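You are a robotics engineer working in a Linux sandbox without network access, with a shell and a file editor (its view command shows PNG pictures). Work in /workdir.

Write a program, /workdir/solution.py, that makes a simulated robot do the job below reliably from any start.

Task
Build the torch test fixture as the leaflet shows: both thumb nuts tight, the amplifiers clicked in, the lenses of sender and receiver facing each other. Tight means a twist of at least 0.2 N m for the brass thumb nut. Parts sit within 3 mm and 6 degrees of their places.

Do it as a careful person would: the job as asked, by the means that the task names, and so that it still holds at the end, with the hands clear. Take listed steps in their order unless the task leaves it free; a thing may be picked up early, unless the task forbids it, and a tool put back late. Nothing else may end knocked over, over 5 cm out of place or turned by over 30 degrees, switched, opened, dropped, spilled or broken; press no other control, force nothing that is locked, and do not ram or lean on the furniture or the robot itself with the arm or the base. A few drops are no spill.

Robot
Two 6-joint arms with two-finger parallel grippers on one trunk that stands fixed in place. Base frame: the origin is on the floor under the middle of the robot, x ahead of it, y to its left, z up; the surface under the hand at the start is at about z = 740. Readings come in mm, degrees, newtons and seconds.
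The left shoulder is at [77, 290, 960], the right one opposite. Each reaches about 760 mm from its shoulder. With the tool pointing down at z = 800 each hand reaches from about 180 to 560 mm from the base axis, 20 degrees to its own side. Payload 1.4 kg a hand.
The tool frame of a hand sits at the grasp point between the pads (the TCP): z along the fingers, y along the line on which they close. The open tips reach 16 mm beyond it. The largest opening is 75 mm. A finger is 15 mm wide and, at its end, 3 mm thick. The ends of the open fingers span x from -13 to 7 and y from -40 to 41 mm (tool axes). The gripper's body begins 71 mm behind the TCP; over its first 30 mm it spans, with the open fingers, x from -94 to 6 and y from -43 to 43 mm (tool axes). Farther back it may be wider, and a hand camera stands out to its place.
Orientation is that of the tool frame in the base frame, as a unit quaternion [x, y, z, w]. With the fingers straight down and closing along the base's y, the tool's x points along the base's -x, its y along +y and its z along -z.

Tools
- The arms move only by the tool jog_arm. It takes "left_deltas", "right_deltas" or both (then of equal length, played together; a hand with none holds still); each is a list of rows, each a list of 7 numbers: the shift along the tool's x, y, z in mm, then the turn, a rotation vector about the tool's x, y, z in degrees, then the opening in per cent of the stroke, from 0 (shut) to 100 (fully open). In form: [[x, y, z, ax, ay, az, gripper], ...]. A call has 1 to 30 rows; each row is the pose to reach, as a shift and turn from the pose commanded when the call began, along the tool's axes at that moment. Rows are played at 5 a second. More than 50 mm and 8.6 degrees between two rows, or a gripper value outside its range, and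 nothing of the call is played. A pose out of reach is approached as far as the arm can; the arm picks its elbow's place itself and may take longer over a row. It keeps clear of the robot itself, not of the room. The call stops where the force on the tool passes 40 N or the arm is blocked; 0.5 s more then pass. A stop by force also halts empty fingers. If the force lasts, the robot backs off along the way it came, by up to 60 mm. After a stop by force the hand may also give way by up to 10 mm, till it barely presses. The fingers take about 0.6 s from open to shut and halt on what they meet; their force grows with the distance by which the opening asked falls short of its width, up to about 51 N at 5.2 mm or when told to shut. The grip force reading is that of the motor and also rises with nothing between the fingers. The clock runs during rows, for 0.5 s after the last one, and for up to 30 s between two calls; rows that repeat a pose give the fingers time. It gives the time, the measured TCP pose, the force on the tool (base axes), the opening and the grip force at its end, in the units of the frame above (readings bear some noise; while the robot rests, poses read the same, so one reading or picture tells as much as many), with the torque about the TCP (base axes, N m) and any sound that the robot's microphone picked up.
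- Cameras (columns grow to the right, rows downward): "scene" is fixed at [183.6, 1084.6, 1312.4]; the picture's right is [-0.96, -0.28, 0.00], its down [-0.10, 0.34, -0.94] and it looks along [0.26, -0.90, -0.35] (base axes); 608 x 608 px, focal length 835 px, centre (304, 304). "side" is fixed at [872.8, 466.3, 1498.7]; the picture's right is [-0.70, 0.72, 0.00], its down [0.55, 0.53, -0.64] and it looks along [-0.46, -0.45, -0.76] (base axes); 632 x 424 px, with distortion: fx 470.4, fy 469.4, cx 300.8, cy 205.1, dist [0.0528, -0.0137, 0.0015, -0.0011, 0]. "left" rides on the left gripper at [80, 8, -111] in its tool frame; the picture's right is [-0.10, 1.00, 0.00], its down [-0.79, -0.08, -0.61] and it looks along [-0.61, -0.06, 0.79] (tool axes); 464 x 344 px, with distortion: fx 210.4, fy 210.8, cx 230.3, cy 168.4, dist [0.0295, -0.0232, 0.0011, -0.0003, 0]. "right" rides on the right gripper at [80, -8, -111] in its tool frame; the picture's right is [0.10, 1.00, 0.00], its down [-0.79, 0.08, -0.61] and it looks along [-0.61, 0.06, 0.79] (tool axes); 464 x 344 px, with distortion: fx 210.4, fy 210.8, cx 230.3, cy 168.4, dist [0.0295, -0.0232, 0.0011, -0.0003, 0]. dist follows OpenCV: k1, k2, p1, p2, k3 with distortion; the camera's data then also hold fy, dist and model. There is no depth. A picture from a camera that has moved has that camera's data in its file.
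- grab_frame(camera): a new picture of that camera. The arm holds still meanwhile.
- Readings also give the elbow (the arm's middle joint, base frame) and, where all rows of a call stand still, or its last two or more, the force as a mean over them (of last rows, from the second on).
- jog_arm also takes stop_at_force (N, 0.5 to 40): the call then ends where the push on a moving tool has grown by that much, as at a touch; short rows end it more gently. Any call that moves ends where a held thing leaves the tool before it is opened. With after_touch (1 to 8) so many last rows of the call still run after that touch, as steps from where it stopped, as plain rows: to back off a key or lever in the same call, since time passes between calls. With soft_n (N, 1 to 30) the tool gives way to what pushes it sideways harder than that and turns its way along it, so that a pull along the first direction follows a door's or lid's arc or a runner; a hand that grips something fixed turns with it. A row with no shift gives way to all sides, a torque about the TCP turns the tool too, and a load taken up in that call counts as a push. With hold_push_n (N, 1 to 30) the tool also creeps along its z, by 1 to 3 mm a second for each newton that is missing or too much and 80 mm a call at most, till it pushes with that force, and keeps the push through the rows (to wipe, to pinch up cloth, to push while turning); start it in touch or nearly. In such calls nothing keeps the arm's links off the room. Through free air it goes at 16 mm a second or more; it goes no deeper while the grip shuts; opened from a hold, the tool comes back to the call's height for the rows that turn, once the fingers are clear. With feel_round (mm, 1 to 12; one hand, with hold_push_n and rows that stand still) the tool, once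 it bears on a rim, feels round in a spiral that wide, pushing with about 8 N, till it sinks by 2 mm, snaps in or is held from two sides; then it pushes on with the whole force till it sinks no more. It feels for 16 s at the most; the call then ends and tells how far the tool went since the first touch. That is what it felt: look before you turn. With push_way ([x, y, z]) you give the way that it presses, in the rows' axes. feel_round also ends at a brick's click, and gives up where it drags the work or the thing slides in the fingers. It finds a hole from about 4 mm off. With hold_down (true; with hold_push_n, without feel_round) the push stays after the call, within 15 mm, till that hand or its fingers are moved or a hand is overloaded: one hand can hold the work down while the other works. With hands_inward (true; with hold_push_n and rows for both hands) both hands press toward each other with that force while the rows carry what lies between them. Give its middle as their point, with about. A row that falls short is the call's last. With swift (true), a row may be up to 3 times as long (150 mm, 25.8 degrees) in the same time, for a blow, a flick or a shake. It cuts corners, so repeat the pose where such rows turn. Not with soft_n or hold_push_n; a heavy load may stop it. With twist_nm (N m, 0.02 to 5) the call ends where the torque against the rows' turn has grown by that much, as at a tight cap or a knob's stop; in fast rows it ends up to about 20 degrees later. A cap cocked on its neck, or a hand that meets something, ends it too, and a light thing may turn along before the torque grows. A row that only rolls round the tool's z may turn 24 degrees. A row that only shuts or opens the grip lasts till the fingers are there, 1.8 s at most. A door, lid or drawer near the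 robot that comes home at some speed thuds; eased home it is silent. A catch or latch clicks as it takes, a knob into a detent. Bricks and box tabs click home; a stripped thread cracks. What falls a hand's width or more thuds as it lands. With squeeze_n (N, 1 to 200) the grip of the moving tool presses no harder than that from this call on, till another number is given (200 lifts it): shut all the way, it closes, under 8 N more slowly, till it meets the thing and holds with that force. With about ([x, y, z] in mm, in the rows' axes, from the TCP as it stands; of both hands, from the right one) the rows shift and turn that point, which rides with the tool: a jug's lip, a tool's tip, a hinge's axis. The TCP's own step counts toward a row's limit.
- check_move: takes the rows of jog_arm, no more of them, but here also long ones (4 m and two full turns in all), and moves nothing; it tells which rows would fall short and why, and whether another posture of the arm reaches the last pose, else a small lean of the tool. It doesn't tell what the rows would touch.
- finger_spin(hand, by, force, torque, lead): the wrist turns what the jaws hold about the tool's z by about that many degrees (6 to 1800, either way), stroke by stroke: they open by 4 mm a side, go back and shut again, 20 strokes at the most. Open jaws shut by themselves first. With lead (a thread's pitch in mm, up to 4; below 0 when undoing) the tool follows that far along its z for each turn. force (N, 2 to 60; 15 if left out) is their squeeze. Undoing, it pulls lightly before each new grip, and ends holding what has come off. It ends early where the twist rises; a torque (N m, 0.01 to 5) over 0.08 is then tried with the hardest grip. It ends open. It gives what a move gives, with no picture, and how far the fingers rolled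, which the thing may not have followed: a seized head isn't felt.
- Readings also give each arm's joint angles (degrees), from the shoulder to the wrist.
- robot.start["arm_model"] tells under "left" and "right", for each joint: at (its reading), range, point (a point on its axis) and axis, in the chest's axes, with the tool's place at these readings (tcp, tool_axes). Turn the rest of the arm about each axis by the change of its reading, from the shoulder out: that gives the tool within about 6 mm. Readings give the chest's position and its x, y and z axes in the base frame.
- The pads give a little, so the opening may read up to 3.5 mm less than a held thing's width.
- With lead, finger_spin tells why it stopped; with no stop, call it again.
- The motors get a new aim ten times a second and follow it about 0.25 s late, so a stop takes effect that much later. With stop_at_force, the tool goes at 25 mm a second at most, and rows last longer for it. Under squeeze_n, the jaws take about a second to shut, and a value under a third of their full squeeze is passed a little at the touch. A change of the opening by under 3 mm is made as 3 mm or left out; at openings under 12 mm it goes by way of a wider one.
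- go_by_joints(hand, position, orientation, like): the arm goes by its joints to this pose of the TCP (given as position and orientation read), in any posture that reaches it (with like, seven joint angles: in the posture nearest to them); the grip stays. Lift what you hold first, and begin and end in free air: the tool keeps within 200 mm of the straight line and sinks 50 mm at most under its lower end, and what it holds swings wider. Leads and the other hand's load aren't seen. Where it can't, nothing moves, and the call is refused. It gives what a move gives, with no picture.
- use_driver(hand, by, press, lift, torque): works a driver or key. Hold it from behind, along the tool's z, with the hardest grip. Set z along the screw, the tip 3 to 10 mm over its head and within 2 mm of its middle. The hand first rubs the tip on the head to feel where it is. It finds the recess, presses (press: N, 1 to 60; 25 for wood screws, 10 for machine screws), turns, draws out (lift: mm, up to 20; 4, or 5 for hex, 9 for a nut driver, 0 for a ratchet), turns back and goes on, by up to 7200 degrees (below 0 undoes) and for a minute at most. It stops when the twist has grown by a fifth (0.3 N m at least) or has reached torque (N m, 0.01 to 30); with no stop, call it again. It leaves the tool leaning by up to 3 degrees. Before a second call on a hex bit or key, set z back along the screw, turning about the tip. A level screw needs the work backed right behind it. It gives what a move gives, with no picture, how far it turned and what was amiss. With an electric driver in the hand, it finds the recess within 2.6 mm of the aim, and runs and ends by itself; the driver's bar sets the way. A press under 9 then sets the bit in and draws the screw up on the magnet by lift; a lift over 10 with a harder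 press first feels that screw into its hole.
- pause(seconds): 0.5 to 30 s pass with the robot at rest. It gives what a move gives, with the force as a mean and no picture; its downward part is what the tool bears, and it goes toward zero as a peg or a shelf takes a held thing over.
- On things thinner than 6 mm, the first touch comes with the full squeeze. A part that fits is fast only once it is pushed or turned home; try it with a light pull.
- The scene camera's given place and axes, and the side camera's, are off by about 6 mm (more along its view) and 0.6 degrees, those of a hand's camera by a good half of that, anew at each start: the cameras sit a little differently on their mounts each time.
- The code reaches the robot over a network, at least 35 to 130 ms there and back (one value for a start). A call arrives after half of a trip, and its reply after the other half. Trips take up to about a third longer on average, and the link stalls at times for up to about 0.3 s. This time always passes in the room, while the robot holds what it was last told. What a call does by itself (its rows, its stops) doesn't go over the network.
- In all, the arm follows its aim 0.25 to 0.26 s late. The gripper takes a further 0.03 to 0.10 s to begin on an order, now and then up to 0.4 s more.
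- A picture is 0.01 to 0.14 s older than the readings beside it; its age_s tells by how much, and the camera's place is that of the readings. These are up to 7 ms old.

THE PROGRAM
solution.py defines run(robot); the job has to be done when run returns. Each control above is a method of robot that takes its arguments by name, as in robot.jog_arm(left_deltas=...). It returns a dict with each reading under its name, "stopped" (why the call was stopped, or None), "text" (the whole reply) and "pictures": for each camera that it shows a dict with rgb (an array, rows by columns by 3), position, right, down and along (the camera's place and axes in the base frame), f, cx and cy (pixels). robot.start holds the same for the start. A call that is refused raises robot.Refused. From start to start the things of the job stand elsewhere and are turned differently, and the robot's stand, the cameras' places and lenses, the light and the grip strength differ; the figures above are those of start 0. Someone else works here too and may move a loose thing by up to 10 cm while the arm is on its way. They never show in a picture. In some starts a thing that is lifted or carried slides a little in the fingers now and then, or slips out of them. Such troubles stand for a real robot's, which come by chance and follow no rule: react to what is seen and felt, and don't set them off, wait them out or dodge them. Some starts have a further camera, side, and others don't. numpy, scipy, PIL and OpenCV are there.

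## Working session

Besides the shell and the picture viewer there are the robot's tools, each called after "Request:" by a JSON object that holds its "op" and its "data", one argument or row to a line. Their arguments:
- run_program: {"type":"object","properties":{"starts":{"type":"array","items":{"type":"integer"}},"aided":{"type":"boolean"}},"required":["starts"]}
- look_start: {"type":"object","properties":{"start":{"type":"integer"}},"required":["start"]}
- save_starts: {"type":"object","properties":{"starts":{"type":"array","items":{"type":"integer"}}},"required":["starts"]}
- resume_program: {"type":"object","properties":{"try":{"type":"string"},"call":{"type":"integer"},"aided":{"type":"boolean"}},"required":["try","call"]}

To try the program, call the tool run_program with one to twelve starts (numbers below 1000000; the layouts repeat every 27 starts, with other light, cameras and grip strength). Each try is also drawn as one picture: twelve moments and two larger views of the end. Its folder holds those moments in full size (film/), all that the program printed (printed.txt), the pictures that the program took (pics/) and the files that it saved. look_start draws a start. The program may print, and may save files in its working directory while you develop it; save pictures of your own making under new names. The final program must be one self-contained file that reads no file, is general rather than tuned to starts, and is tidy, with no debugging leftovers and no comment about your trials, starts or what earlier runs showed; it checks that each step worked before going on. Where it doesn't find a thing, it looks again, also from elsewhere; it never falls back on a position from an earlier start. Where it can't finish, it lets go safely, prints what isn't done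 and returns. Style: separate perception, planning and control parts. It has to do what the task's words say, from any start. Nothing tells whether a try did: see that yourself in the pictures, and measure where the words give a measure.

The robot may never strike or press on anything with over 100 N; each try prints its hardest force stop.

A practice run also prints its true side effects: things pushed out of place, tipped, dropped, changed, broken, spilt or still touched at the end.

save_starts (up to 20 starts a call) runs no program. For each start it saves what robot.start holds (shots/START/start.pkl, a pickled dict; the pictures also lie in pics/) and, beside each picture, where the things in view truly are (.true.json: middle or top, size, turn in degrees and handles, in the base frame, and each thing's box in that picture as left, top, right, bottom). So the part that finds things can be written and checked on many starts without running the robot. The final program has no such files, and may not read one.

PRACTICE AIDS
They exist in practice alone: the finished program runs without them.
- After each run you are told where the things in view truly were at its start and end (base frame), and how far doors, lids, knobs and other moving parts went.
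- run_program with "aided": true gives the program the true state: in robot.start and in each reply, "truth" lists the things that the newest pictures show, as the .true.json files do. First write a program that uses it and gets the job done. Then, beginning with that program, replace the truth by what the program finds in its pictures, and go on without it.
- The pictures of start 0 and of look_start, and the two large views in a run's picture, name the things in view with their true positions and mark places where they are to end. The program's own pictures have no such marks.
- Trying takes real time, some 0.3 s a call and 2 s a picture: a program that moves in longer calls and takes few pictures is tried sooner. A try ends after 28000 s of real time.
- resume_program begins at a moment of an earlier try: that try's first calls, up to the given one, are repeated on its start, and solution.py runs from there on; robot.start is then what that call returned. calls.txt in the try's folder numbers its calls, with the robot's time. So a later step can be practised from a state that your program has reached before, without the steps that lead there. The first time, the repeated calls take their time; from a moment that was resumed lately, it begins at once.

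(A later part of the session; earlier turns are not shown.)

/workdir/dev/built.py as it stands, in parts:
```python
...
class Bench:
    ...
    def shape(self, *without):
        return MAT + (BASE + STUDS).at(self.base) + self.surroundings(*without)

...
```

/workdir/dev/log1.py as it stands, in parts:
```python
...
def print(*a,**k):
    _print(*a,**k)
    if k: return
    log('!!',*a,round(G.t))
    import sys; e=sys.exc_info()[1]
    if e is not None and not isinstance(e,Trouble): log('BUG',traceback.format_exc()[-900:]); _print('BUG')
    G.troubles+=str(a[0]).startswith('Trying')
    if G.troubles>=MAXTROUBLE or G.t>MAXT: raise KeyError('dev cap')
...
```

```bash
cd /workdir && awk '/^SET UP/{p=1} /^== plat/{p=0} p' runs/038_start339/log.txt | cut -c1-170; grep -a "^  buff" runs/038_start339/log.txt | head -4
```

```text
SET UP 116.2 (scene side) | wall 312 cpu 55 rob 62 pic 14/19
== buff [-1.0 -35.0] t 116 call 66 | wall 343 cpu 60 rob 62 pic 14/19
  sight#2 buff Rss b 1.26 sh 0.48 lead 99 moved [0.1 0.0 0.0] 0 TRUE[1.7 -0.4 -0.0] t0/0 y-37
 pick right [-213 161 750] cost 2.28 tilt 20 w 16  
  at grasp [0.1 -2.2 -0.4] [-0.4 0.1 -0.0] n 3
  held#3 1 [0.3 0.1 -0.4 -0.0 0.6 0.0] TRUE[1.4 -0.3 -0.6] t0/1 y-35
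  holding 14.3 None
  held#4 1 [0.5 0.1 0.3 0.1 1.0 -0.1] TRUE[0.6 0.2 0.2] t2/0 y-60
 carried True to [-1.0 -35.0 772] tilt 22 over 11.83
  peck 1 trim [0.0 0.2 0.0] 3 down 793.84 end [0.4 0.9 6.9 -0.2 -1.7 -0.3] sag [-0.0 0.1 0.0] c 91
  sink 1 [0.4 1.6 32.9 0.1 -2.0 -0.1] of 31 n 1
  sight#5 buff Rss b 1.32 sh 0.49 lead 99 moved [-1.8 -0.7 1.8] 0 TRUE[0.8 0.7 -1.8] t0/0 y-59
 SEATED buff [-0.7 -0.4 0.0] 0 TRUE[-1.0 0.0 0.0] t0/0 y-59
== buff [33.0 115] t 197 call 99 | wall 450 cpu 68 rob 117 pic 22/29
  sight#6 buff Lss b 1.53 sh 0.63 lead 99 moved [0.1 0.0 -0.0] 0 TRUE[-0.1 -0.2 0.0] t0/0 y-18
 pick left [-90.9 171 758] cost 2.1 tilt 20 w 16  
  at grasp [-0.0 -1.3 1.0] [-0.2 -0.4 -0.2] n 4
  held#7 1 [-0.5 -0.2 -0.3 0.1 0.7 -0.0] TRUE[-0.8 -0.6 0.5] t1/0 y-16
  holding 14.7 None
  held#8 1 [-0.3 0.0 0.7 -0.0 1.6 -0.0] TRUE[-0.8 -0.3 1.4] t1/1 y-9
 carried True to [33.0 115 772] tilt 21 over 9.59
  peck 1 trim [0.4 -0.0 -0.0] 1 down 794.82 end [0.1 -1.4 4.4 -0.5 -1.7 -0.6] sag [0.0 0.0 0.0] c 124
  sink 1 [0.6 -1.2 33.3 -0.4 -2.1 -0.7] of 31 n 1
  sight#9 buff Lss b 1.26 sh 0.39 lead 99 moved [-0.1 -0.3 -0.7] 0 TRUE[-0.9 0.3 0.7] t0/0 y-9
 SEATED buff [-0.0 -0.2 0.0] 0 TRUE[-1.0 0.0 0.0] t0/0 y-9
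== buff [-1.0 115] t 250 call 131 | wall 511 cpu 74 rob 157 pic 28/39
  sight#10 buff Lss b 1.45 sh 0.61 lead 99 moved [0.5 -0.3 -0.0] 0 TRUE[0.1 -0.1 0.0] t0/0 y-87
 pick left [-104 268 758] cost 1.98 tilt 15 w 16  
  at grasp [-0.0 0.8 1.1] [-0.0 -0.0 0.1] n 4
  held#11 1 [-0.0 -0.1 -0.0 0.1 0.9 -0.0] TRUE[0.2 0.4 0.3] t1/0 y-81
  holding 14 None
  held#12 1 [-0.1 -0.3 0.3 0.2 -0.0 -0.0] TRUE[-0.0 -0.1 0.3] t2/1 y-86
 carried True to [-1.0 115 772] tilt 17 over 11.69
  peck 1 trim [0.1 0.3 0.0] 2 down 804.44 end [-0.1 -0.5 6.8 -0.3 -0.4 -0.5] sag [-0.1 0.0 0.0] c 157
  sink 1 [1.2 -0.3 45.0 -0.3 -0.7 -0.5] of 43 n 1
  sight#13 buff Lss b 1.36 sh 0.49 lead 99 moved [-0.3 -0.3 -0.6] 0 TRUE[-0.7 0.3 0.6] t0/0 y-89
 SEATED buff [-0.2 -0.2 0.0] 0 TRUE[-1.0 0.0 0.0] t0/0 y-89
== buff [33.0 -35.0] t 302 call 164 | wall 577 cpu 80 rob 208 pic 35/49
  sight#14 buff Lss b -0.33 sh 0.01 lead 99 moved [0.6 -0.3 0.0] 0 TRUE[-40.7 52.1 -3.0] t90/0 y-142
  sight#15 buff L b -0.35 sh 0 lead 99 moved [0.0 0.0 0.0] 0 TRUE[-40.2 51.9 -3.0] t90/0 y-142
  sight#16 buff LL b -0.35 sh 0 lead 99 moved [0.0 0.0 0.0] 0 TRUE[-40.2 51.9 -3.0] t90/0 y-142
  sight#17 buff LLL b -0.35 sh 0 lead 99 moved [0.0 0.0 0.0] 0 TRUE[-40.2 51.9 -3.0] t90/0 y-142
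!! Trying again: the buffer is not where it was 333
 recover 332.6
== buff [33.0 -35.0] t 335 call 183 | wall 603 cpu 83 rob 225 pic 39/55
 find.. buff
  sight#18 buff L b 1.6 sh 0.54 lead 99 moved [0.1 0.2 -0.0] 1 TRUE[0.4 -1.0 -1.0] t90/90 y-142
 FIND buff True [-0.4 274 756] 358.7
  sight#19 buff Lss b 1.36 sh 0.55 lead 99 moved [0.0 -0.0 0.0] 0 TRUE[0.3 -1.0 -1.0] t90/90 y-142
 pick left [-0.3 274 756] cost 10.11 tilt 0 w 16  
  at grasp [0.1 -1.8 1.1] [-0.1 0.2 -0.2] n 3
  held#20 1 [-0.3 0.0 -0.5 -0.0 -0.6 0.0] TRUE[-0.6 -0.4 -0.7] t90/91 y-142
  holding 14 None
  held#21 1 [-0.3 -0.1 -0.3 0.0 -0.9 -0.0] TRUE[0.1 0.4 -0.8] t90/91 y-171
 carried True to [-90.0 100 756] tilt 0 over 8.83
  sight#22 buff Lss b 1.45 sh 0.58 lead 99 moved [0.3 1.9 -0.0] 1 TRUE[0.3 0.1 -1.0] t90/90 y-170
== buff [33.0 -35.0] t 393 call 225 | wall 659 cpu 91 rob 263 pic 49/71
  sight#23 buff Lss b 1.57 sh 0.63 lead 99 moved [-0.0 -0.0 0.0] 1 TRUE[0.3 0.1 -1.0] t90/90 y-170
 pick left [-90.3 102 756] cost 7.37 tilt 50 w 16  
  at grasp [0.6 -1.3 0.3] [-0.3 -0.1 0.2] n 3
  held#24 1 [0.4 0.1 0.1 0.0 -0.7 0.0] TRUE[-0.0 -0.2 -0.2] t90/91 y-170
  holding 13.6 None
  held#25 1 [-0.5 -0.2 0.5 0.1 -1.6 0.0] TRUE[1.2 0.4 -0.8] t3/3 y-23
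 carried True to [50.0 260 758] tilt 41 over 51.8
  sight#26 buff Lss b -0.35 sh 0 lead 99 moved [0.0 0.1 -0.0] 0 TRUE[79.9 -15.8 -11.0] t90/0 y-82
  sight#27 buff L b -0.35 sh 0 lead 99 moved [0.0 0.0 0.0] 0 TRUE[79.9 -15.8 -11.0] t90/0 y-82
  sight#28 buff LL b -0.35 sh 0 lead 99 moved [0.0 0.0 0.0] 0 TRUE[79.9 -15.8 -11.0] t90/0 y-82
  sight#29 buff LLL b -0.35 sh 0 lead 99 moved [0.0 0.0 0.0] 0 TRUE[79.9 -15.8 -11.0] t90/0 y-82
!! Trying again: the buffer did not stay where it was put down 473
 recover 473.2
== buff [33.0 -35.0] t 475 call 268 | wall 747 cpu 98 rob 333 pic 59/84
 find.. buff
  sight#30 buff L b 1.34 sh 0.45 lead 99 moved [-0.2 -0.2 0.0] 0 TRUE[0.9 -0.9 -1.0] t90/90 y-82
 FIND buff True [142 242 748] 496.8
 ASIDE hold [154 213 761]
  sight#31 hold lss b 1.69 sh 0.59 lead 75 moved [-1.2 -1.0 -0.0] 0 TRUE[-0.2 0.9 -0.0] t90/90 y95
 pick left [153 212 761] cost 6.35 tilt 37 w 42  
  at grasp [-1.3 -1.0 -1.6] [0.0 -0.3 -0.0] n 5
  held#32 0 [-1.0 -0.4 1.5 -0.3 -1.7 -0.5] TRUE[-1.8 0.1 -0.2] t90/89 y96
  holding 40.9 None
  held#33 1 [0.9 0.3 -2.1 0.1 2.0 0.1] TRUE[-0.7 -0.2 -0.4] t90/91 y70
 carried True to [-70.0 180 769] tilt 34 over 13.41
  sight#34 hold Lss b 2.14 sh 0.83 lead 44 moved [-1.3 -4.6 0.0] 0 TRUE[-0.7 -0.3 -0.0] t90/90 y70
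== buff [33.0 -35.0] t 535 call 313 | wall 804 cpu 102 rob 373 pic 70/100
  sight#35 buff Lss b 1.26 sh 0.41 lead 99 moved [0.3 -0.5 -0.0] 3 TRUE[0.6 -0.5 -1.0] t90/90 y-82
 pick left [142 241 748] cost 10.84 tilt 30 w 16  
  at grasp [1.3 -1.5 1.3] [-0.0 0.2 -0.2] n 4
  held#36 1 [0.5 0.1 -0.0 -0.0 0.7 0.0] TRUE[-0.6 -0.4 -1.2] t89/88 y-82
  holding 13.6 None
  held#37 1 [-1.0 0.1 0.8 0.0 -0.9 0.1] TRUE[-1.5 0.2 0.3] t92/92 y-107
 carried True to [50.0 260 756] tilt 32 over 11.73
  sight#38 buff Lss b 1.41 sh 0.55 lead 99 moved [-0.6 1.7 0.0] 1 TRUE[-1.5 -0.5 -1.0] t90/90 y-110
== buff [33.0 -35.0] t 577 call 343 | wall 850 cpu 110 rob 405 pic 77/110
  sight#39 buff Lss b 1.39 sh 0.53 lead 99 moved [-0.2 0.1 0.0] 1 TRUE[-1.3 -0.5 -1.0] t90/90 y-110
 pick left [49.3 260 756] cost 7.42 tilt 50 w 16  
  at grasp [0.6 2.2 -0.3] [0.0 0.0 0.2] n 4
  held#40 1 unseen TRUE[-0.4 -0.5 0.8] t89/90 y-114
  holding 14.7 None
  held#41 1 [-1.1 -0.1 -1.2 0.0 -1.8 0.0] TRUE[1.0 0.2 0.4] t0/2 y-51
 carried True to [50.0 260 758] tilt 40 over 61.6
  sight#42 buff Lss b 1.38 sh 0.52 lead 99 moved [-11.3 -15.7 -2.0] 90 TRUE[0.8 1.3 -1.0] t90/90 y-27
== buff [33.0 -35.0] t 630 call 374 | wall 951 cpu 119 rob 489 pic 85/120
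  sight#43 buff Lss b 1.45 sh 0.58 lead 99 moved [0.4 1.1 0.0] 3 TRUE[0.4 0.2 -1.0] t90/90 y-27
 pick left [37.6 242 756] cost 10.33 tilt 10 w 16  
  at grasp [-0.5 0.3 -1.1] [-0.0 -0.1 0.0] n 3
  held#44 1 [-0.3 -0.2 -0.7 0.0 0.7 -0.0] TRUE[0.2 0.3 -1.6] t90/91 y-28
  holding 14 None
  held#45 1 [-0.1 0.2 -0.7 -0.0 -0.7 0.0] TRUE[0.1 0.1 -1.7] t92/89 y-70
 carried True to [-90.0 100 756] tilt 11 over 11.65
  sight#46 buff Lss b 1.45 sh 0.58 lead 99 moved [0.0 -0.2 -0.0] 3 TRUE[0.1 0.1 -1.0] t90/90 y-70
== buff [33.0 -35.0] t 671 call 401 | wall 1002 cpu 129 rob 522 pic 92/130
  sight#47 buff Lss b 1.45 sh 0.59 lead 99 moved [0.1 0.2 -0.0] 0 TRUE[-0.0 -0.1 -1.0] t90/90 y-70
 pick left [-91.0 99 756] cost 7.48 tilt 50 w 16  
  at grasp [0.8 -0.1 -0.8] [0.0 -0.2 -0.0] n 4
  held#48 1 [-0.9 0.1 -0.7 0.0 0.2 0.0] TRUE[1.1 -0.4 -0.9] t84/90 y-77
  holding 14 None
  held#49 1 [-0.4 -0.2 -0.4 0.0 0.6 -0.0] TRUE[0.1 -1.1 -2.1] t6/179 y-24
 carried True to [50.0 260 758] tilt 40 over 66.09
  sight#50 buff Lss b 1.81 sh 0.71 lead 99 moved [-0.3 -2.8 0.0] 0 TRUE[0.3 0.0 -0.0] t0/180 y-24
SKIPPING buff
  buff ([-213 161 750] 1.33 99 TRUE[1.7 -0.3 -0.0] t0/0 y-37)
  buff ([-105 268 758] 1.41 99 TRUE[0.6 -0.3 -0.0] t0/0 y-87)
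  buff ([40.2 221 758] 1.46 99 TRUE[-0.2 -0.1 -0.0] t0/0 y-173)
  buff ([-91.0 171 758] 1.46 99 TRUE[-0.0 -0.2 -0.0] t0/0 y-18)
```

```bash
cd /workdir && awk '/^== hold/{p=1} /^SKIPPING hold/{p=0} p' runs/038_start336/log.txt | cut -c1-170 | head -60; grep -a "^leaflet\|^  hold (" runs/038_start336/log.txt; sed -n 1,250p src/g_plan.py
```

```text
== hold [16.0 68.0] t 1848 call 999 | wall 2477 cpu 134 rob 1883 pic 182/239
  sight#73 hold Lss b 1.69 sh 0.59 lead 46 moved [1.7 -0.2 0.0] 1 TRUE[-2.2 -0.8 -0.1] t90/90 y92
 pick left [165 180 761] cost 7.8 tilt 45 w 33.4  
  at grasp [2.1 -1.9 1.8] [0.2 0.8 0.0] n 4
!! Trying again: the fingers did not close on the barrel holder as they should 1866
 recover 1865.7
== hold [16.0 68.0] t 1869 call 1011 | wall 2498 cpu 137 rob 1897 pic 185/242
  sight#74 hold L b 1.3 sh 0.53 lead 20 moved [2.4 1.4 -0.1] 6 TRUE[-1.5 0.8 -0.0] t90/90 y98
  sight#75 hold lss b 1.23 sh 0.53 lead 28 moved [-2.4 2.4 1.5] 1 TRUE[0.9 -1.6 -1.5] t90/91 y98
 pick left [165 184 762] cost 8.13 tilt 48 w 33.4  
  at grasp [3.6 -0.1 2.0] [0.1 0.7 -0.4] n 5
   STOP stopped in row 8 (left hand): the held thing left the tool; the commanded pose is now the measured one 1898.1 call 1027
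   glide stopped in row 8 (left hand):  left from [0.7 68.7 57.9 8.7 17.2 -22.0] to [0.7 59.1 47.6 28.6 17.2 -22.0] at [0.7 63.4 52.2 21.2 17.2 -22.0] withdraw pick
!! Trying again: stopped in row 8 (left hand): the held thing left the tool; the commanded pose is now the measured one 1898
 recover 1898.1
== hold [16.0 68.0] t 1902 call 1030 | wall 2525 cpu 142 rob 1916 pic 188/246
 find.. hold
  sight#76 hold L b 1.51 sh 0.65 lead 61 moved [0.7 0.0 -0.6] 0 TRUE[-0.9 -1.0 -1.2] t90/91 y92
 FIND hold True [178 176 762] 1925.3
  sight#77 hold l b 1.71 sh 0.6 lead 45 moved [1.5 -0.5 -1.2] 1 TRUE[-2.4 -0.5 -0.0] t90/90 y92
!! Trying again: no hand can get hold of the barrel holder 1932
 recover 1931.8
== hold [16.0 68.0] t 1934 call 1053 | wall 2551 cpu 144 rob 1933 pic 193/253
 find.. hold
 FIND hold False  2034.7
  sight#78 hold l b 1.83 sh 0.68 lead 49 moved [-0.0 0.6 -0.0] 0 TRUE[-2.4 -1.1 -0.0] t90/90 y92
!! Trying again: no hand can get hold of the barrel holder 2046
 recover 2045.5
== hold [16.0 68.0] t 2048 call 1121 | wall 2629 cpu 152 rob 1992 pic 205/272
  sight#79 hold l b 1.7 sh 0.69 lead 47 moved [0.0 0.7 -0.0] 0 TRUE[-2.4 -1.8 0.0] t90/90 y92
!! Trying again: no hand can get hold of the barrel holder 2050
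 recover 2050.5
== hold [16.0 68.0] t 2053 call 1125 | wall 2633 cpu 152 rob 1995 pic 206/273
  sight#80 hold l b 1.82 sh 0.73 lead 56 moved [-0.2 -0.1 -0.0] 0 TRUE[-2.3 -1.7 0.0] t90/90 y92
!! Trying again: no hand can get hold of the barrel holder 2055
 recover 2055.3
== hold [16.0 68.0] t 2058 call 1129 | wall 2637 cpu 153 rob 1998 pic 206/274
 find.. hold
LOGERR sight 0x7f10f07e7930>, <<run_path>.View object at 0x7f10f06769c0>, <<run_path>.View object at 0x7f10f07e7860>, <<run_path>.View object at 0x7f10f06760d0>], belief=

LOGERR sight 0x7f10f07e7930>, <<run_path>.View object at 0x7f10f06769c0>, <<run_path>.View object at 0x7f10f07e7860>, <<run_path>.View object at 0x7f10f06760d0>], belief=

LOGERR sight 0x7f10f07e7930>, <<run_path>.View object at 0x7f10f06769c0>, <<run_path>.View object at 0x7f10f07e7860>, <<run_path>.View object at 0x7f10f06760d0>], belief=

 FIND hold False  2190.5
  sight#81 hold l b 1.61 sh 0.73 lead 59 moved [-0.2 0.7 0.0] 0 TRUE[-2.0 -2.3 0.0] t90/90 y92
!! Trying again: no hand can get hold of the barrel holder 2198
 recover 2197.9
== hold [16.0 68.0] t 2200 call 1210 | wall 2789 cpu 162 rob 2124 pic 221/296
  sight#82 hold l b 1.69 sh 0.73 lead 58 moved [0.1 -0.1 -0.0] 0 TRUE[-2.1 -2.3 0.0] t90/90 y92
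!! Trying again: no hand can get hold of the barrel holder 2203
 recover 2203.1
leaflet [292 -37.8 828] case 1
  hold ([163 180 761] 1.24 32.19 TRUE[-0.4 -1.1 -0.1] t90/90 y92)
# ----------------------------------------------------------------------------
# Planning: grasps, regrasps and ways through the air
# ----------------------------------------------------------------------------
FINGER_ROOM, TIP_TOUCH, HOVER, STAND_OFF = 12.0, 1.5, 30.0, 6.0
MOVE_COST, HARD_GRASP = 1.5, 1.6
TALLEST_LOOSE = 845.0
DETOURS = ((0, 0), (20, 0), (40, 0), (65, 0), (95, 0), (110, 60), (20, 90), (160, 40), (200, 110), (50, 180),
           (0, 260), (130, 260))  # how far a way rises, and how far it draws in toward the arm's foot
CORNERS = np.r_[[0, 5, 54, 59], len(FINGER) + np.array([0, 5, 54, 59]), 2 * len(FINGER) + np.array([0, 4, 5, 9, 18])]


def tilt_of(tools):
    return angle_between(tools[..., :3, 2], -EZ)


def way_out(tools):
    """The steepest direction in which open fingers slide off a part."""
    return unit(EZ - tools[..., :3, 1] * tools[..., 2:3, 1])


def stretch(q):
    """How nearly the elbow is straight, from 0 to 1; a stretched arm is hard to steer."""
    reach_left = UPPER_ARM * FOREARM / (UPPER_ARM + FOREARM) * (1 - np.cos(np.radians(q[..., 2] - ELBOW_BEND)))
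    return np.exp(-reach_left / 13)


def posture_costs(arm, tools):
    """How awkward each tool pose is for an arm: inf where it is out of reach."""
    q = arm.calibration.rough_joints(tools)
    room = np.minimum(joint_room(q), joint_room(arm.calibration.rough_joints(shifted(tools, HOVER * EZ))) + 2)
    cost = (0.5 * (tilt_of(tools) / 45) ** 2 + 0.6 * np.clip(1 - room / 16, 0, 1) ** 2 + 0.1 * (q[..., 5] / 100) ** 2
            + 1.3 * stretch(q) + arm.wariness(q))
    return np.where(room > 2.5, cost, np.inf)


@dataclass(eq=False)
class Spot:
    """A pose of a part, with the cost of holding it there by each hand, symmetry and grasp."""
    pose: np.ndarray
    costs: np.ndarray
    checked: bool = False


class GraspPlanner:
    """Finds the cheapest chain of grasps that takes a part to a seat, by way of rests on the mat if need be.

    If a hand holds the part, its grasp comes first among all, and is allowed a tighter fit."""

    def __init__(self, arms, bench, part, last_resorts=False, wider=0.0):
        self.arms, self.bench, self.kind = arms, bench, part.kind
        usable = (self.kind.penalties < LAST_RESORT) | last_resorts
        self.grasps, self.penalties = self.kind.grasps[usable], self.kind.penalties[usable]
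        self.widths, self.allowances = self.kind.widths[usable], np.zeros(usable.sum())
        for arm in arms:
            if arm.held is part:
                self.grasps, self.penalties = np.r_[[inverse(arm.in_hand)], self.grasps], np.r_[0, self.penalties]
                self.widths, self.allowances = np.r_[arm.opening - 3, self.widths], np.r_[2.0, self.allowances]
        self.openings, scene = np.minimum(self.widths + FINGER_ROOM + wider, 74), bench.shape(part)
        is_floor = np.isin(scene.material, (MATERIAL["table"], MATERIAL["mat"]))
        self.floor, self.things = scene[is_floor], scene[~is_floor]

    def tools(self, place):
        """The tool poses for each symmetry and grasp."""
        return place @ self.kind.symmetries[:, None] @ self.grasps

    def best_tool(self, spot, hand, grasp):
        return self.tools(spot.pose)[np.argmin(spot.costs[hand, :, grasp]), grasp]

    def spot(self, place, floor=TABLE_TOP):
        """Rates all grasps at a pose by reach, by their height over a level floor and by how the weight twists them."""
        tools = self.tools(place)
        costs = np.full((len(self.arms),) + tools.shape[:2], np.inf, np.float32)
        symmetry, grasp = np.nonzero(tools[..., 2, 2] < -0.42)
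        balls = apply(tools[symmetry, grasp], gripper_balls("left", self.openings)[:, CORNERS][grasp])
        gaps = balls[..., 2] - RADII[CORNERS] - floor - np.where(FINGERS[CORNERS], -TIP_TOUCH, 3)
        clear = gaps.min(1, initial=50) + self.allowances[grasp] > 0
        symmetry, grasp = symmetry[clear], grasp[clear]
        held = tools[symmetry, grasp]
        levers = np.sum(np.cross(place[:3, 3] - (held @ pose(PAD_CENTRE))[:, :3, 3], EZ) * held[:, :3, 1], 1)
        for cost, arm in zip(costs, self.arms):
            cost[symmetry, grasp] = (posture_costs(arm, held) + self.penalties[grasp] / 2
                                     + (levers * self.kind.weight / 70) ** 2)
        return Spot(place, costs)

    def check(self, spot):
        """Adds what the things round a spot cost to its grasps."""
        for cost, arm in zip(spot.costs, self.arms):
            symmetry, grasp = np.nonzero(np.isfinite(cost))
            tools, openings = self.tools(spot.pose)[symmetry, grasp], self.openings[grasp]
            floor = ball_gaps(arm.hand, tools, openings, self.floor) - np.where(FINGERS, -TIP_TOUCH, 4)
            things = ball_gaps(arm.hand, tools, openings, self.things, 16.0) - np.where(FINGERS, 0.5, 4)
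            aslant = (np.abs(tools[:, 2, 1]) > 0.15) & (things.min(1, initial=50) > -2)
            leaving = shifted(tools[aslant], 20 * way_out(tools[aslant]))
            things[aslant] = np.minimum(things[aslant], ball_gaps(arm.hand, leaving, openings[aslant], self.things))
            own = np.min([body_room(arm.hand, arm.calibration.rough_joints(shifted(tools, height * way_out(tools))),
                                    openings) for height in (0, 18, 36)], 0) - 1.5 * BODY_ROOM
            own = np.minimum(own, motor_room(arm.calibration.stand, tools, self.things) - 3)
            shut = ball_gaps(arm.hand, tools, self.widths[grasp], self.things, 3.0).min(1, initial=50) - 0.5
            floor, things = floor.min(1, initial=50), np.minimum(things.min(1, initial=50), own)
            tightness = 0.8 * np.exp(-np.maximum(floor, 0) / 1.5) + 1.2 * np.exp(-np.maximum(things, 0) / 3)
            fits = np.min([floor, things, shut], 0) + self.allowances[grasp] > 0
            cost[symmetry, grasp] += np.where(fits, tightness, np.inf)
        spot.checked = True

    def rests(self):
        """Spots on clear stretches of the mat, for each way up and heading of the part; the plate has its cradles."""
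        if self.kind is PLATE and self.things.distance(apply(PLATE_ON_CRADLES, PLATE.skin)).min() > -1:
            return [self.spot(place) for place in PLATE_ON_CRADLES @ turns(2)]
        points = np.mgrid[-170:51:20, -260:261:20, MAT_TOP + 12:MAT_TOP + 13].reshape(3, -1).T
        room, spots = self.things.distance(points, 90.0), []
        merit = np.where(room > np.linalg.norm(self.kind.skin[:, :2], axis=1).max() + 14, room, -np.inf)
        between = np.mean([arm.calibration.stand[:3, 3] for arm in self.arms], 0) + 340 * EX
        merit = merit - 0.15 * np.linalg.norm((points - between)[:, :2], axis=1)
        for _ in range(4):
            point = points[np.argmax(merit)]
            if not np.isfinite(merit.max()):
                break
            merit[np.linalg.norm(points - point, axis=1) < 85] = -np.inf
            for rest in self.kind.rests:
                upright = abs(rest[2, 2]) > 0.9
                height = MAT_TOP - self.kind.shape.at(pose(rotation=rest)).lowest()
                for yaw in [0] if upright and self.kind.is_round else range(0, 360, 20):
                    place = pose((*point[:2], height), about(2, yaw) @ rest)
                    if self.things.distance(apply(place, self.kind.skin)).min() > 8:
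                        spots.append(self.spot(place, MAT_TOP))
                        spots[-1].costs += 0.4 * (self.kind.is_round and not upright)
        return spots

    def chain(self, start, spots):
        """The cheapest way from a start on to spots[0], as (cost, [(hand, grasp, spot)])."""
        while True:
            costs = np.array([spot.costs.min(1).ravel() for spot in spots])
            to_go, following = costs[0] + MOVE_COST, np.zeros(costs.shape[1], int)
            for _ in range(3):
                via = costs + (costs + to_go).min(1)[:, None] + MOVE_COST
                following, to_go = np.where(via.min(0) < to_go, via.argmin(0), following), np.minimum(to_go, via.min(0))
            here, moves = start.costs.min(1).ravel(), []
            total = np.min(here + to_go)
            if not np.isfinite(total):
                return total, []
            while not moves or moves[-1][2] is not spots[0]:
                held = np.argmin(here + to_go)
                moves.append((*divmod(held, len(self.grasps)), spots[following[held]]))
                here = costs[following[held]]
            unchecked = {spot for spot in [start] + [move[2] for move in moves] if not spot.checked}
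            if not unchecked:
                return total, moves
            for spot in unchecked:
                self.check(spot)

    def route(self, start, seat):
        """The cost and the moves from a start to a seat, and the seat's spot."""
        goal = self.spot(self.bench.goal(seat))
        entries = self.tools(shifted(goal.pose, (seat.travel + STAND_OFF) * EZ))
        for costs, arm in zip(goal.costs, self.arms):
            q = arm.calibration.rough_joints(entries)
            costs += np.where(joint_room(q) > 2.5, 2 * stretch(q), np.inf)
            costs += np.maximum(tilt_of(entries) - seat.steepest, 0) / 4
        cost, moves = self.chain(start, [goal])
        if cost > 2 * MOVE_COST + 1:
            cost, moves = self.chain(start, [goal] + self.rests())
        return cost, moves, goal


@dataclass
class Pick:
    """The first grasp of a part on the way to its seat, and the cost of the whole way.

    A grasp may be askew by an angle about the upright: the part then turns as the fingers close on it."""
    cost: float
    arm: object
    tool: np.ndarray
    width: float
    opening: float
    skew: float


def plan_pick(arms, bench, part, seat):
    """The best pick of a part for a seat; None if there is none. Rougher grasps are tried where all others are hard."""
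    best = None
    for last_resorts, skew in ((False, 0), (True, 0), (True, 13), (True, -13), (True, 26), (True, -26)):
        planner = GraspPlanner(arms, bench, part, last_resorts, 0.4 * abs(skew))
        start = planner.spot(nudged(part.pose, np.r_[np.zeros(5), skew]))
        planner.check(start)
        if not np.isfinite(start.costs.min()):
            continue
        cost, moves, _ = planner.route(start, seat)
        cost += abs(skew) / 20
        if moves and (best is None or cost < best.cost):
            hand, grasp, _ = moves[0]
            best = Pick(cost, arms[hand], planner.best_tool(start, hand, grasp), planner.widths[grasp],
                        planner.openings[grasp], skew)
        if best and start.costs.min() < HARD_GRASP:
            break
    return best


def grasp_cost(arms, bench, part, without=(), filled=()):
    """How hard the easiest grasp of a part would be without some other parts, or with some seats filled."""
    bench = copy.copy(bench)
    bench.parts = [other for other in bench.parts if other not in without]
    bench.obstacles = bench.obstacles + [seat.kind.shape.at(bench.goal(seat)) for seat in filled]
    planner = GraspPlanner(arms, bench, part, last_resorts=True)
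    spot = planner.spot(part.pose)
    planner.check(spot)
    return np.min(spot.costs + (planner.penalties >= LAST_RESORT))


def plan_early_picks(arms, bench, seats):
    """The parts that are to be brought out first, since the growing fixture would hem them in."""
    kinds = [seat.kind for seat in seats]
    return [part for part in bench.loose() if grasp_cost(arms, bench, part, filled=seats[:kinds.index(part.kind)])
            > max(HARD_GRASP, grasp_cost(arms, bench, part) + 0.6)]


def plan_clearing(arms, bench, part):
    """The first of the loose neighbours that are better moved before a part is taken up; None if there is none."""
    cost = grasp_cost(arms, bench, part)
    efforts = {other: grasp_cost(arms, bench, other) for other in bench.loose()
               if cost > HARD_GRASP and 0 < np.linalg.norm(other.position - part.position) < 130}
    for count in (1, 2, 3):
        groups = list(itertools.combinations(sorted(efforts, key=efforts.get), count))
        costs = [grasp_cost(arms, bench, part, group) + efforts[group[0]] + 0.3 * count for group in groups]
        if costs and min(costs) < cost:
            return groups[np.argmin(costs)][0]
    return None


def plan_place(arms, bench, arm, seat):
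    """The pose to take a held part to next, and whether that is its seat; None if there is no way on."""
    for last_resorts in (False, True):
        planner = GraspPlanner(arms, bench, arm.held, last_resorts)
        start = Spot(None, np.full((len(arms), 1, len(planner.grasps)), np.inf), checked=True)
        start.costs[arms.index(arm), 0, 0] = 0
        _, moves, goal = planner.route(start, seat)
        if moves:
            hand, grasp, spot = moves[0]
            return planner.best_tool(spot, hand, grasp) @ arm.in_hand, spot is goal
    return None


def plan_rest(bench, arm):
    """A pose on the mat in which the held part can be left; None if there is none."""
    planner = GraspPlanner([arm], bench, arm.held)
    for spot in sorted(planner.rests(), key=lambda spot: spot.costs[0, :, 0].min())[:20]:
        planner.check(spot)
        if np.isfinite(spot.costs[0, :, 0].min()):
            return planner.best_tool(spot, 0, 0) @ arm.in_hand
    return None
```

```bash
cd /workdir && sed -n '/^def way_room/,/^def plan_view/p' src/g_plan.py; cat dev/cs.py | head -40; sed -n 95,150p dev/log1.py | cut -c1-220 | grep -n "moves" ; python3 - <<'E'
import cv2,numpy as np,glob
def near(d,t0):
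    calls=[l.split() for l in open(d+'/calls.txt')]
    return [c for c in calls if abs(float(c[1])-t0)<30]
for d,t in (('runs/038_start326',1385),('runs/038_start339',440)):
    print(' '.join(f'{c[0]}:{c[1]}{c[3][0]}' for c in near(d,t)))
E
ls runs/038_start326/pics | grep png | sort -n | awk -F_ '$1>715 && $1<760' | tr '\n' ' '; echo; ls runs/038_start339/pics | grep png | sort -n | awk -F_ '$1>235 && $1<275' | tr '\n' ' '; echo;  ls runs/038_start336/pics | grep png | sort -n | awk -F_ '$1>1020 && $1<1110' | tr '\n' ' '
```

```text
def way_room(arm, postures, scene, opening=None):
    """The least room between the scene and the hand, with what it holds, at each posture."""
    tools = arm.calibration.tool(postures, 0)
    room = np.min([ball_gaps(arm.hand, tools, np.full(len(tools), opening or arm.opening), scene, 32.0).min(1),
                   motor_room(arm.calibration.stand, tools, scene),
                   1.5 * body_room(arm.hand, postures, opening or arm.opening)], 0)
    if arm.held:
        room = np.minimum(room, scene.distance(apply(tools @ arm.in_hand, arm.held.kind.skin)).min(1))
    return room


def plan_hover(arm, tool, scene, opening=None, least=20):
    """The posture least far off a tool pose that gives the hand room, if it can be with the elbow as at that pose."""
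    final, postures = arm.calibration.joints(tool, 0), []
    for height in range(least, least + 111, 8):
        target = shifted(tool, height * EZ + (0 if arm.held else min(height, 30) * (way_out(tool) - EZ)))
        q = arm.posture_for(target, free=LIGHT_JOINTS, weights=(1, 1, 1, 0.1, 0.1, 0.1), start=final)
        if np.linalg.norm(twist_between(arm.calibration.tool(q, 0), target)) > 3.5:
            q = arm.posture_for(target, start=final)
        postures.append((way_room(arm, q[None], scene, opening)[0] - 0.04 * height, q))
        if postures[-1][0] > 11:
            break
    return max(postures, key=lambda posture: posture[0])[1]


def plan_way(arm, goal, scene, opening=None):
    """Corner postures for a way to a goal posture that keeps clear of the scene; None if there is none.

    On a long way, an empty hand passes over all that may stand loose on the table."""
    ends, best = np.array([arm.q, goal]), (-np.inf, None)
    opening, end_tools = max(opening or 0, arm.opening), tool_at(ends)
    end_room, levels = way_room(arm, ends, scene, opening) - 1, end_tools[:, 2, 3]
    is_long = np.linalg.norm(np.diff(end_tools[:, :2, 3], axis=0)) > 60 and not arm.held
    lowest = max(levels.min(), (TALLEST_LOOSE + 25 - arm.calibration.stand[2, 3]) if is_long else -np.inf)
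    outward = end_tools[:, :3, 3] * (1, 1, 0)
    for rise, pull in DETOURS:
        pulls = np.clip(np.linalg.norm(outward, axis=1, keepdims=True) - 240, 0, pull)
        tools = shifted(end_tools, np.outer(np.maximum(lowest + rise - levels, 0), EZ) - pulls * unit(outward))
        corners = np.array([ends[0], *np.clip(joints_for(tools), JOINT_LOW, JOINT_HIGH), goal])
        postures = np.concatenate([eased(a, b, 9.0) for a, b in zip(corners, corners[1:])])
        away = np.linalg.norm((tool_at(postures)[:, None, :2, 3] - end_tools[:, :2, 3]), axis=2)
        wanted = np.minimum(28, (np.minimum(end_room, 14) + 0.5 * away).min(1))
        room = way_room(arm, postures, scene, opening)
        if np.min(room - wanted) > best[0] and room.min() > min(end_room.min() - 2, 6):
            best = np.min(room - wanted), corners[1:]
        if best[0] > 0:
            break
    return best[1]


def plan_view(arm, point, distance, scene, keep_out, earlier=()):
"""load saved cases"""
from load import *
import glob,re
KINDS={k.name:k for k in STOCK}
def mkview(d):
    v=View.__new__(View); d=dict(d); v.raw=cv2.imdecode(d.pop('png'),-1); fr=cv2.imdecode(d.pop('free'),-1); v.__dict__.update(d); v.free=fr; v.set_balance(v.balance); return v
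def load_case(path):
    c=pickle.load(open(path,'rb')); c['views']=[mkview(d) for d in c['views']]; B=Bench(); b=c['bench']; B.base=b['base']; B.obstacles=[Shape(*o) for o in b['obstacles']]
    seats=leaflet_steps(); B.parts=[Part(KINDS[x[0]]) for x in b['parts']]
    for p,(n,po,lost,seat) in zip(B.parts,b['parts']):
        p.pose,p.lost=po,lost
        if seat: p.seat=min((s for s in seats if s.kind is p.kind),key=lambda s:np.linalg.norm(np.array(s.centre)-p.position))
    c['bench']=B; c['part']=B.parts[c['index']] if 'index' in c else None; return c
def cpath(run,n): return glob.glob(f'/workdir/runs/{run}/case_{n:03d}_*.pkl')[0]
def true_of(c,kind,place):
    T=[t for t in c['truth'] if t['name']==kind.name]
    if not T: return None
    p=apply(place,(3*('beam' in kind.name),0,0)); t=min(T,key=lambda t:np.linalg.norm(np.array(t['centre'])-c['F']-p)); return np.array(t['centre'])-c['F']-p,t
def crop(v,shape,others,s=5,half=45,extra=None):
    E=visible_edges(v,shape,others); im=overlay(v,E,s)
    if extra is not None: im=overlay(v,visible_edges(v,extra,others),s,(0,255,255),im)
    u=v.project(shape.centre.mean(0)); x0,y0=np.clip(u-half,0,[v.width-2*half,v.height-2*half]).astype(int)
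    return im[y0*s:(y0+2*half)*s,x0*s:(x0+2*half)*s]
def save(ims,name,cols=4):
    ims=ims+[ims[0]*0]*(-len(ims)%cols); cv2.imwrite('/workdir/v/'+name,np.concatenate([np.concatenate(ims[i:i+cols],1) for i in range(0,len(ims),cols)])[...,::-1])
np.set_printoptions(precision=1,suppress=True,linewidth=200)
def arms_of(c):
    A=[]
    for h,d in zip(HANDS,c['arms']):
        a=Arm.__new__(Arm); a.hand=h; a.q=d['q']; a.heading=np.zeros(6); a.opening=d['opening']; a.held=None; a.in_hand=None; a.load=0; a.sag=np.zeros(6); a.grip=a.opening; a.mishaps=[]
        a.calibration=Calibration.__new__(Calibration); a.calibration.__dict__.update(d['cal']); A.append(a)
    A[0].partner,A[1].partner=A[::-1]; return A
def place_of(c):
    W=Workplace.__new__(Workplace); W.bench=c['bench']; W.arms=arms_of(c); W.keep_out=[]; return W
3:    G.moves.append(rec)
52:    pickle.dump(G.moves,open('moves.pkl','wb')); log('END',G.t,'calls',G.calls,clocks())
695:1358.2j 696:1358.4g 697:1358.5g 698:1359.7p 699:1360.9p 700:1361.0g 701:1363.7j 702:1365.1j 703:1366.0j 704:1367.7j 705:1369.4j 706:1370.5p 707:1370.7g 708:1376.8j 709:1381.6j 710:1381.8g 711:1381.9g 712:1383.1p 713:1383.3g 714:1385.1j 715:1388.3j 716:1391.4j 717:1394.6j 718:1396.3j 719:1397.9j 720:1398.1g 721:1398.2g 722:1399.4p 723:1399.5g 724:1409.3j 725:1414.2j 726:1414.3g 727:1414.4g
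236:411.6j 237:412.6p 238:412.7g 239:420.2j 240:424.9j 241:425.0g 242:425.0g 243:426.1p 244:426.2g 245:428.9j 246:430.7j 247:432.5j 248:436.6j 249:440.9j 250:445.1j 251:446.6j 252:448.4j 253:448.4g 254:448.5g 255:449.6p 256:449.6g 257:455.7j 258:456.8p 259:456.8g 260:461.4j 261:462.4p 262:463.5p 263:463.5g 264:468.0j
716_right.png 719_scene.png 720_side.png 722_right.png 730_scene.png 731_side.png 733_right.png 737_scene.png 738_side.png 741_left.png 748_left.png 751_scene.png 752_side.png 754_left.png 
240_left.png 242_scene.png 243_side.png 246_left.png 251_scene.png 252_side.png 254_left.png 256_scene.png 257_side.png 260_left.png 267_left.png 271_scene.png 272_side.png 274_left.png 
1025_left.png 1027_scene.png 1028_side.png 1030_left.png 1040_scene.png 1041_side.png 1043_left.png 1045_scene.png 1046_side.png 1048_left.png 1058_left.png 1060_scene.png 1061_side.png 1064_left.png 1078_left.png 1082_left.png 1086_left.png 1087_scene.png 1088_side.png 1092_left.png 1096_left.png 1100_left.png 1104_left.png 1108_left.png 
```

```bash
cd /workdir && python3 - <<'E'
import cv2,numpy as np
T=[]
L=[('326','754_left'),('326','751_scene'),('326','752_side'),('336','1030_left'),('339','260_left'),('339','256_scene'),('339','257_side'),('336','1028_side'),('336','1043_left'),('336','1058_left'),('336','1060_scene'),('336','1061_side')]
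for s,n in L:
    im=cv2.imread(f'runs/038_start{s}/pics/{n}.png')
    if im.shape[0]==im.shape[1]: im=im[130:590]
    t=cv2.resize(im,(500,372)); cv2.putText(t,s+' '+n,(5,25),0,0.8,(0,0,255),2); T.append(t)
cv2.imwrite('v/t1.png',np.vstack([np.hstack(T[i:i+4]) for i in (0,4,8)]))
E
grep -n "G.moves" -B12 dev/log1.py | sed -n 1,18p | cut -c1-230; cat dev/m3.py | head -20 | cut -c1-200
```

```text
82-wrap(globals(),'plan_stroke',lambda r,pre,*a:log(' strokes',r and (r[0].hand,r[2],'tilt',round(tilt_of(r[1])))))
83-def let_go(arm,opening): G.end=(arm.moment.copy(),arm.opening,arm.tool,(arm.aim-arm.q) if arm.aim is not None else None)
84-wrap(Arm,'let_go',None,let_go)
85-wrap(Hands,'stroke',lambda r,pre,arm,nut,sweep,last:log('  stroke',round(r[0]),int(r[1]),last.twist,'e0',getattr(G,'e0',None),'mz',round(G.end[0][2],2),'op',G.end[1],'z',nut.position[2],round(G.t)))
86-wrap(Hands,'swing_back',lambda r,pre,arm,tool,c,a:setattr(G,'e0',(arm.error(tool,PAD_CENTRE)[:3]@tool[:3,:3],G.calls-pre)),lambda *a:G.calls)
87-_glide=Arm.glide
88-def glide(arm,corners,*a,**k):
89-    q0=arm.q
90-    try: _glide(arm,corners,*a,**k)
91-    except Stopped as e:
92-        log('   glide',str(e)[:30],arm.hand,'from',q0,'to',np.array(corners[-1]),'at',arm.q,traceback.extract_stack()[-2].name,traceback.extract_stack()[-3].name); raise
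93-Arm.glide=glide
94:_play=Arm.play; G.moves=[]
95-def play(arm,aims,grips=None,**k):
96-    rec=dict(call=G.calls,t=G.t,hand=arm.hand,by=[f.name for f in traceback.extract_stack()[:-1] if f.name not in('g','wd','glide')][-5:],q0=arm.q,aim0=arm.aim,aims=np.float32(aims),sag=arm.sag.copy(),load=arm.load,goal=arm.mis
97:    G.moves.append(rec)
--
134-def print(*a,**k):
from cs import *
import sys
run,a,b=sys.argv[1],int(sys.argv[2]),int(sys.argv[3])
np.set_printoptions(precision=2,suppress=True,linewidth=220)
for m in pickle.load(open(f'/workdir/runs/{run}/moves.pkl','rb')):
    if a<=m['call']<=b and 'q1' in m:
        A=np.array(m['aims'],float); print(m['call'],'/'.join(m['by'][-2:]),len(A),'dq',m['q1']-m['q0'],'aim-q',A[-1]-m['q1'],'goal-q',(m['goal']-m['q1']) if m['by'][-1]=='follow' else '','dp',twist_b
print(m['q1'])
```

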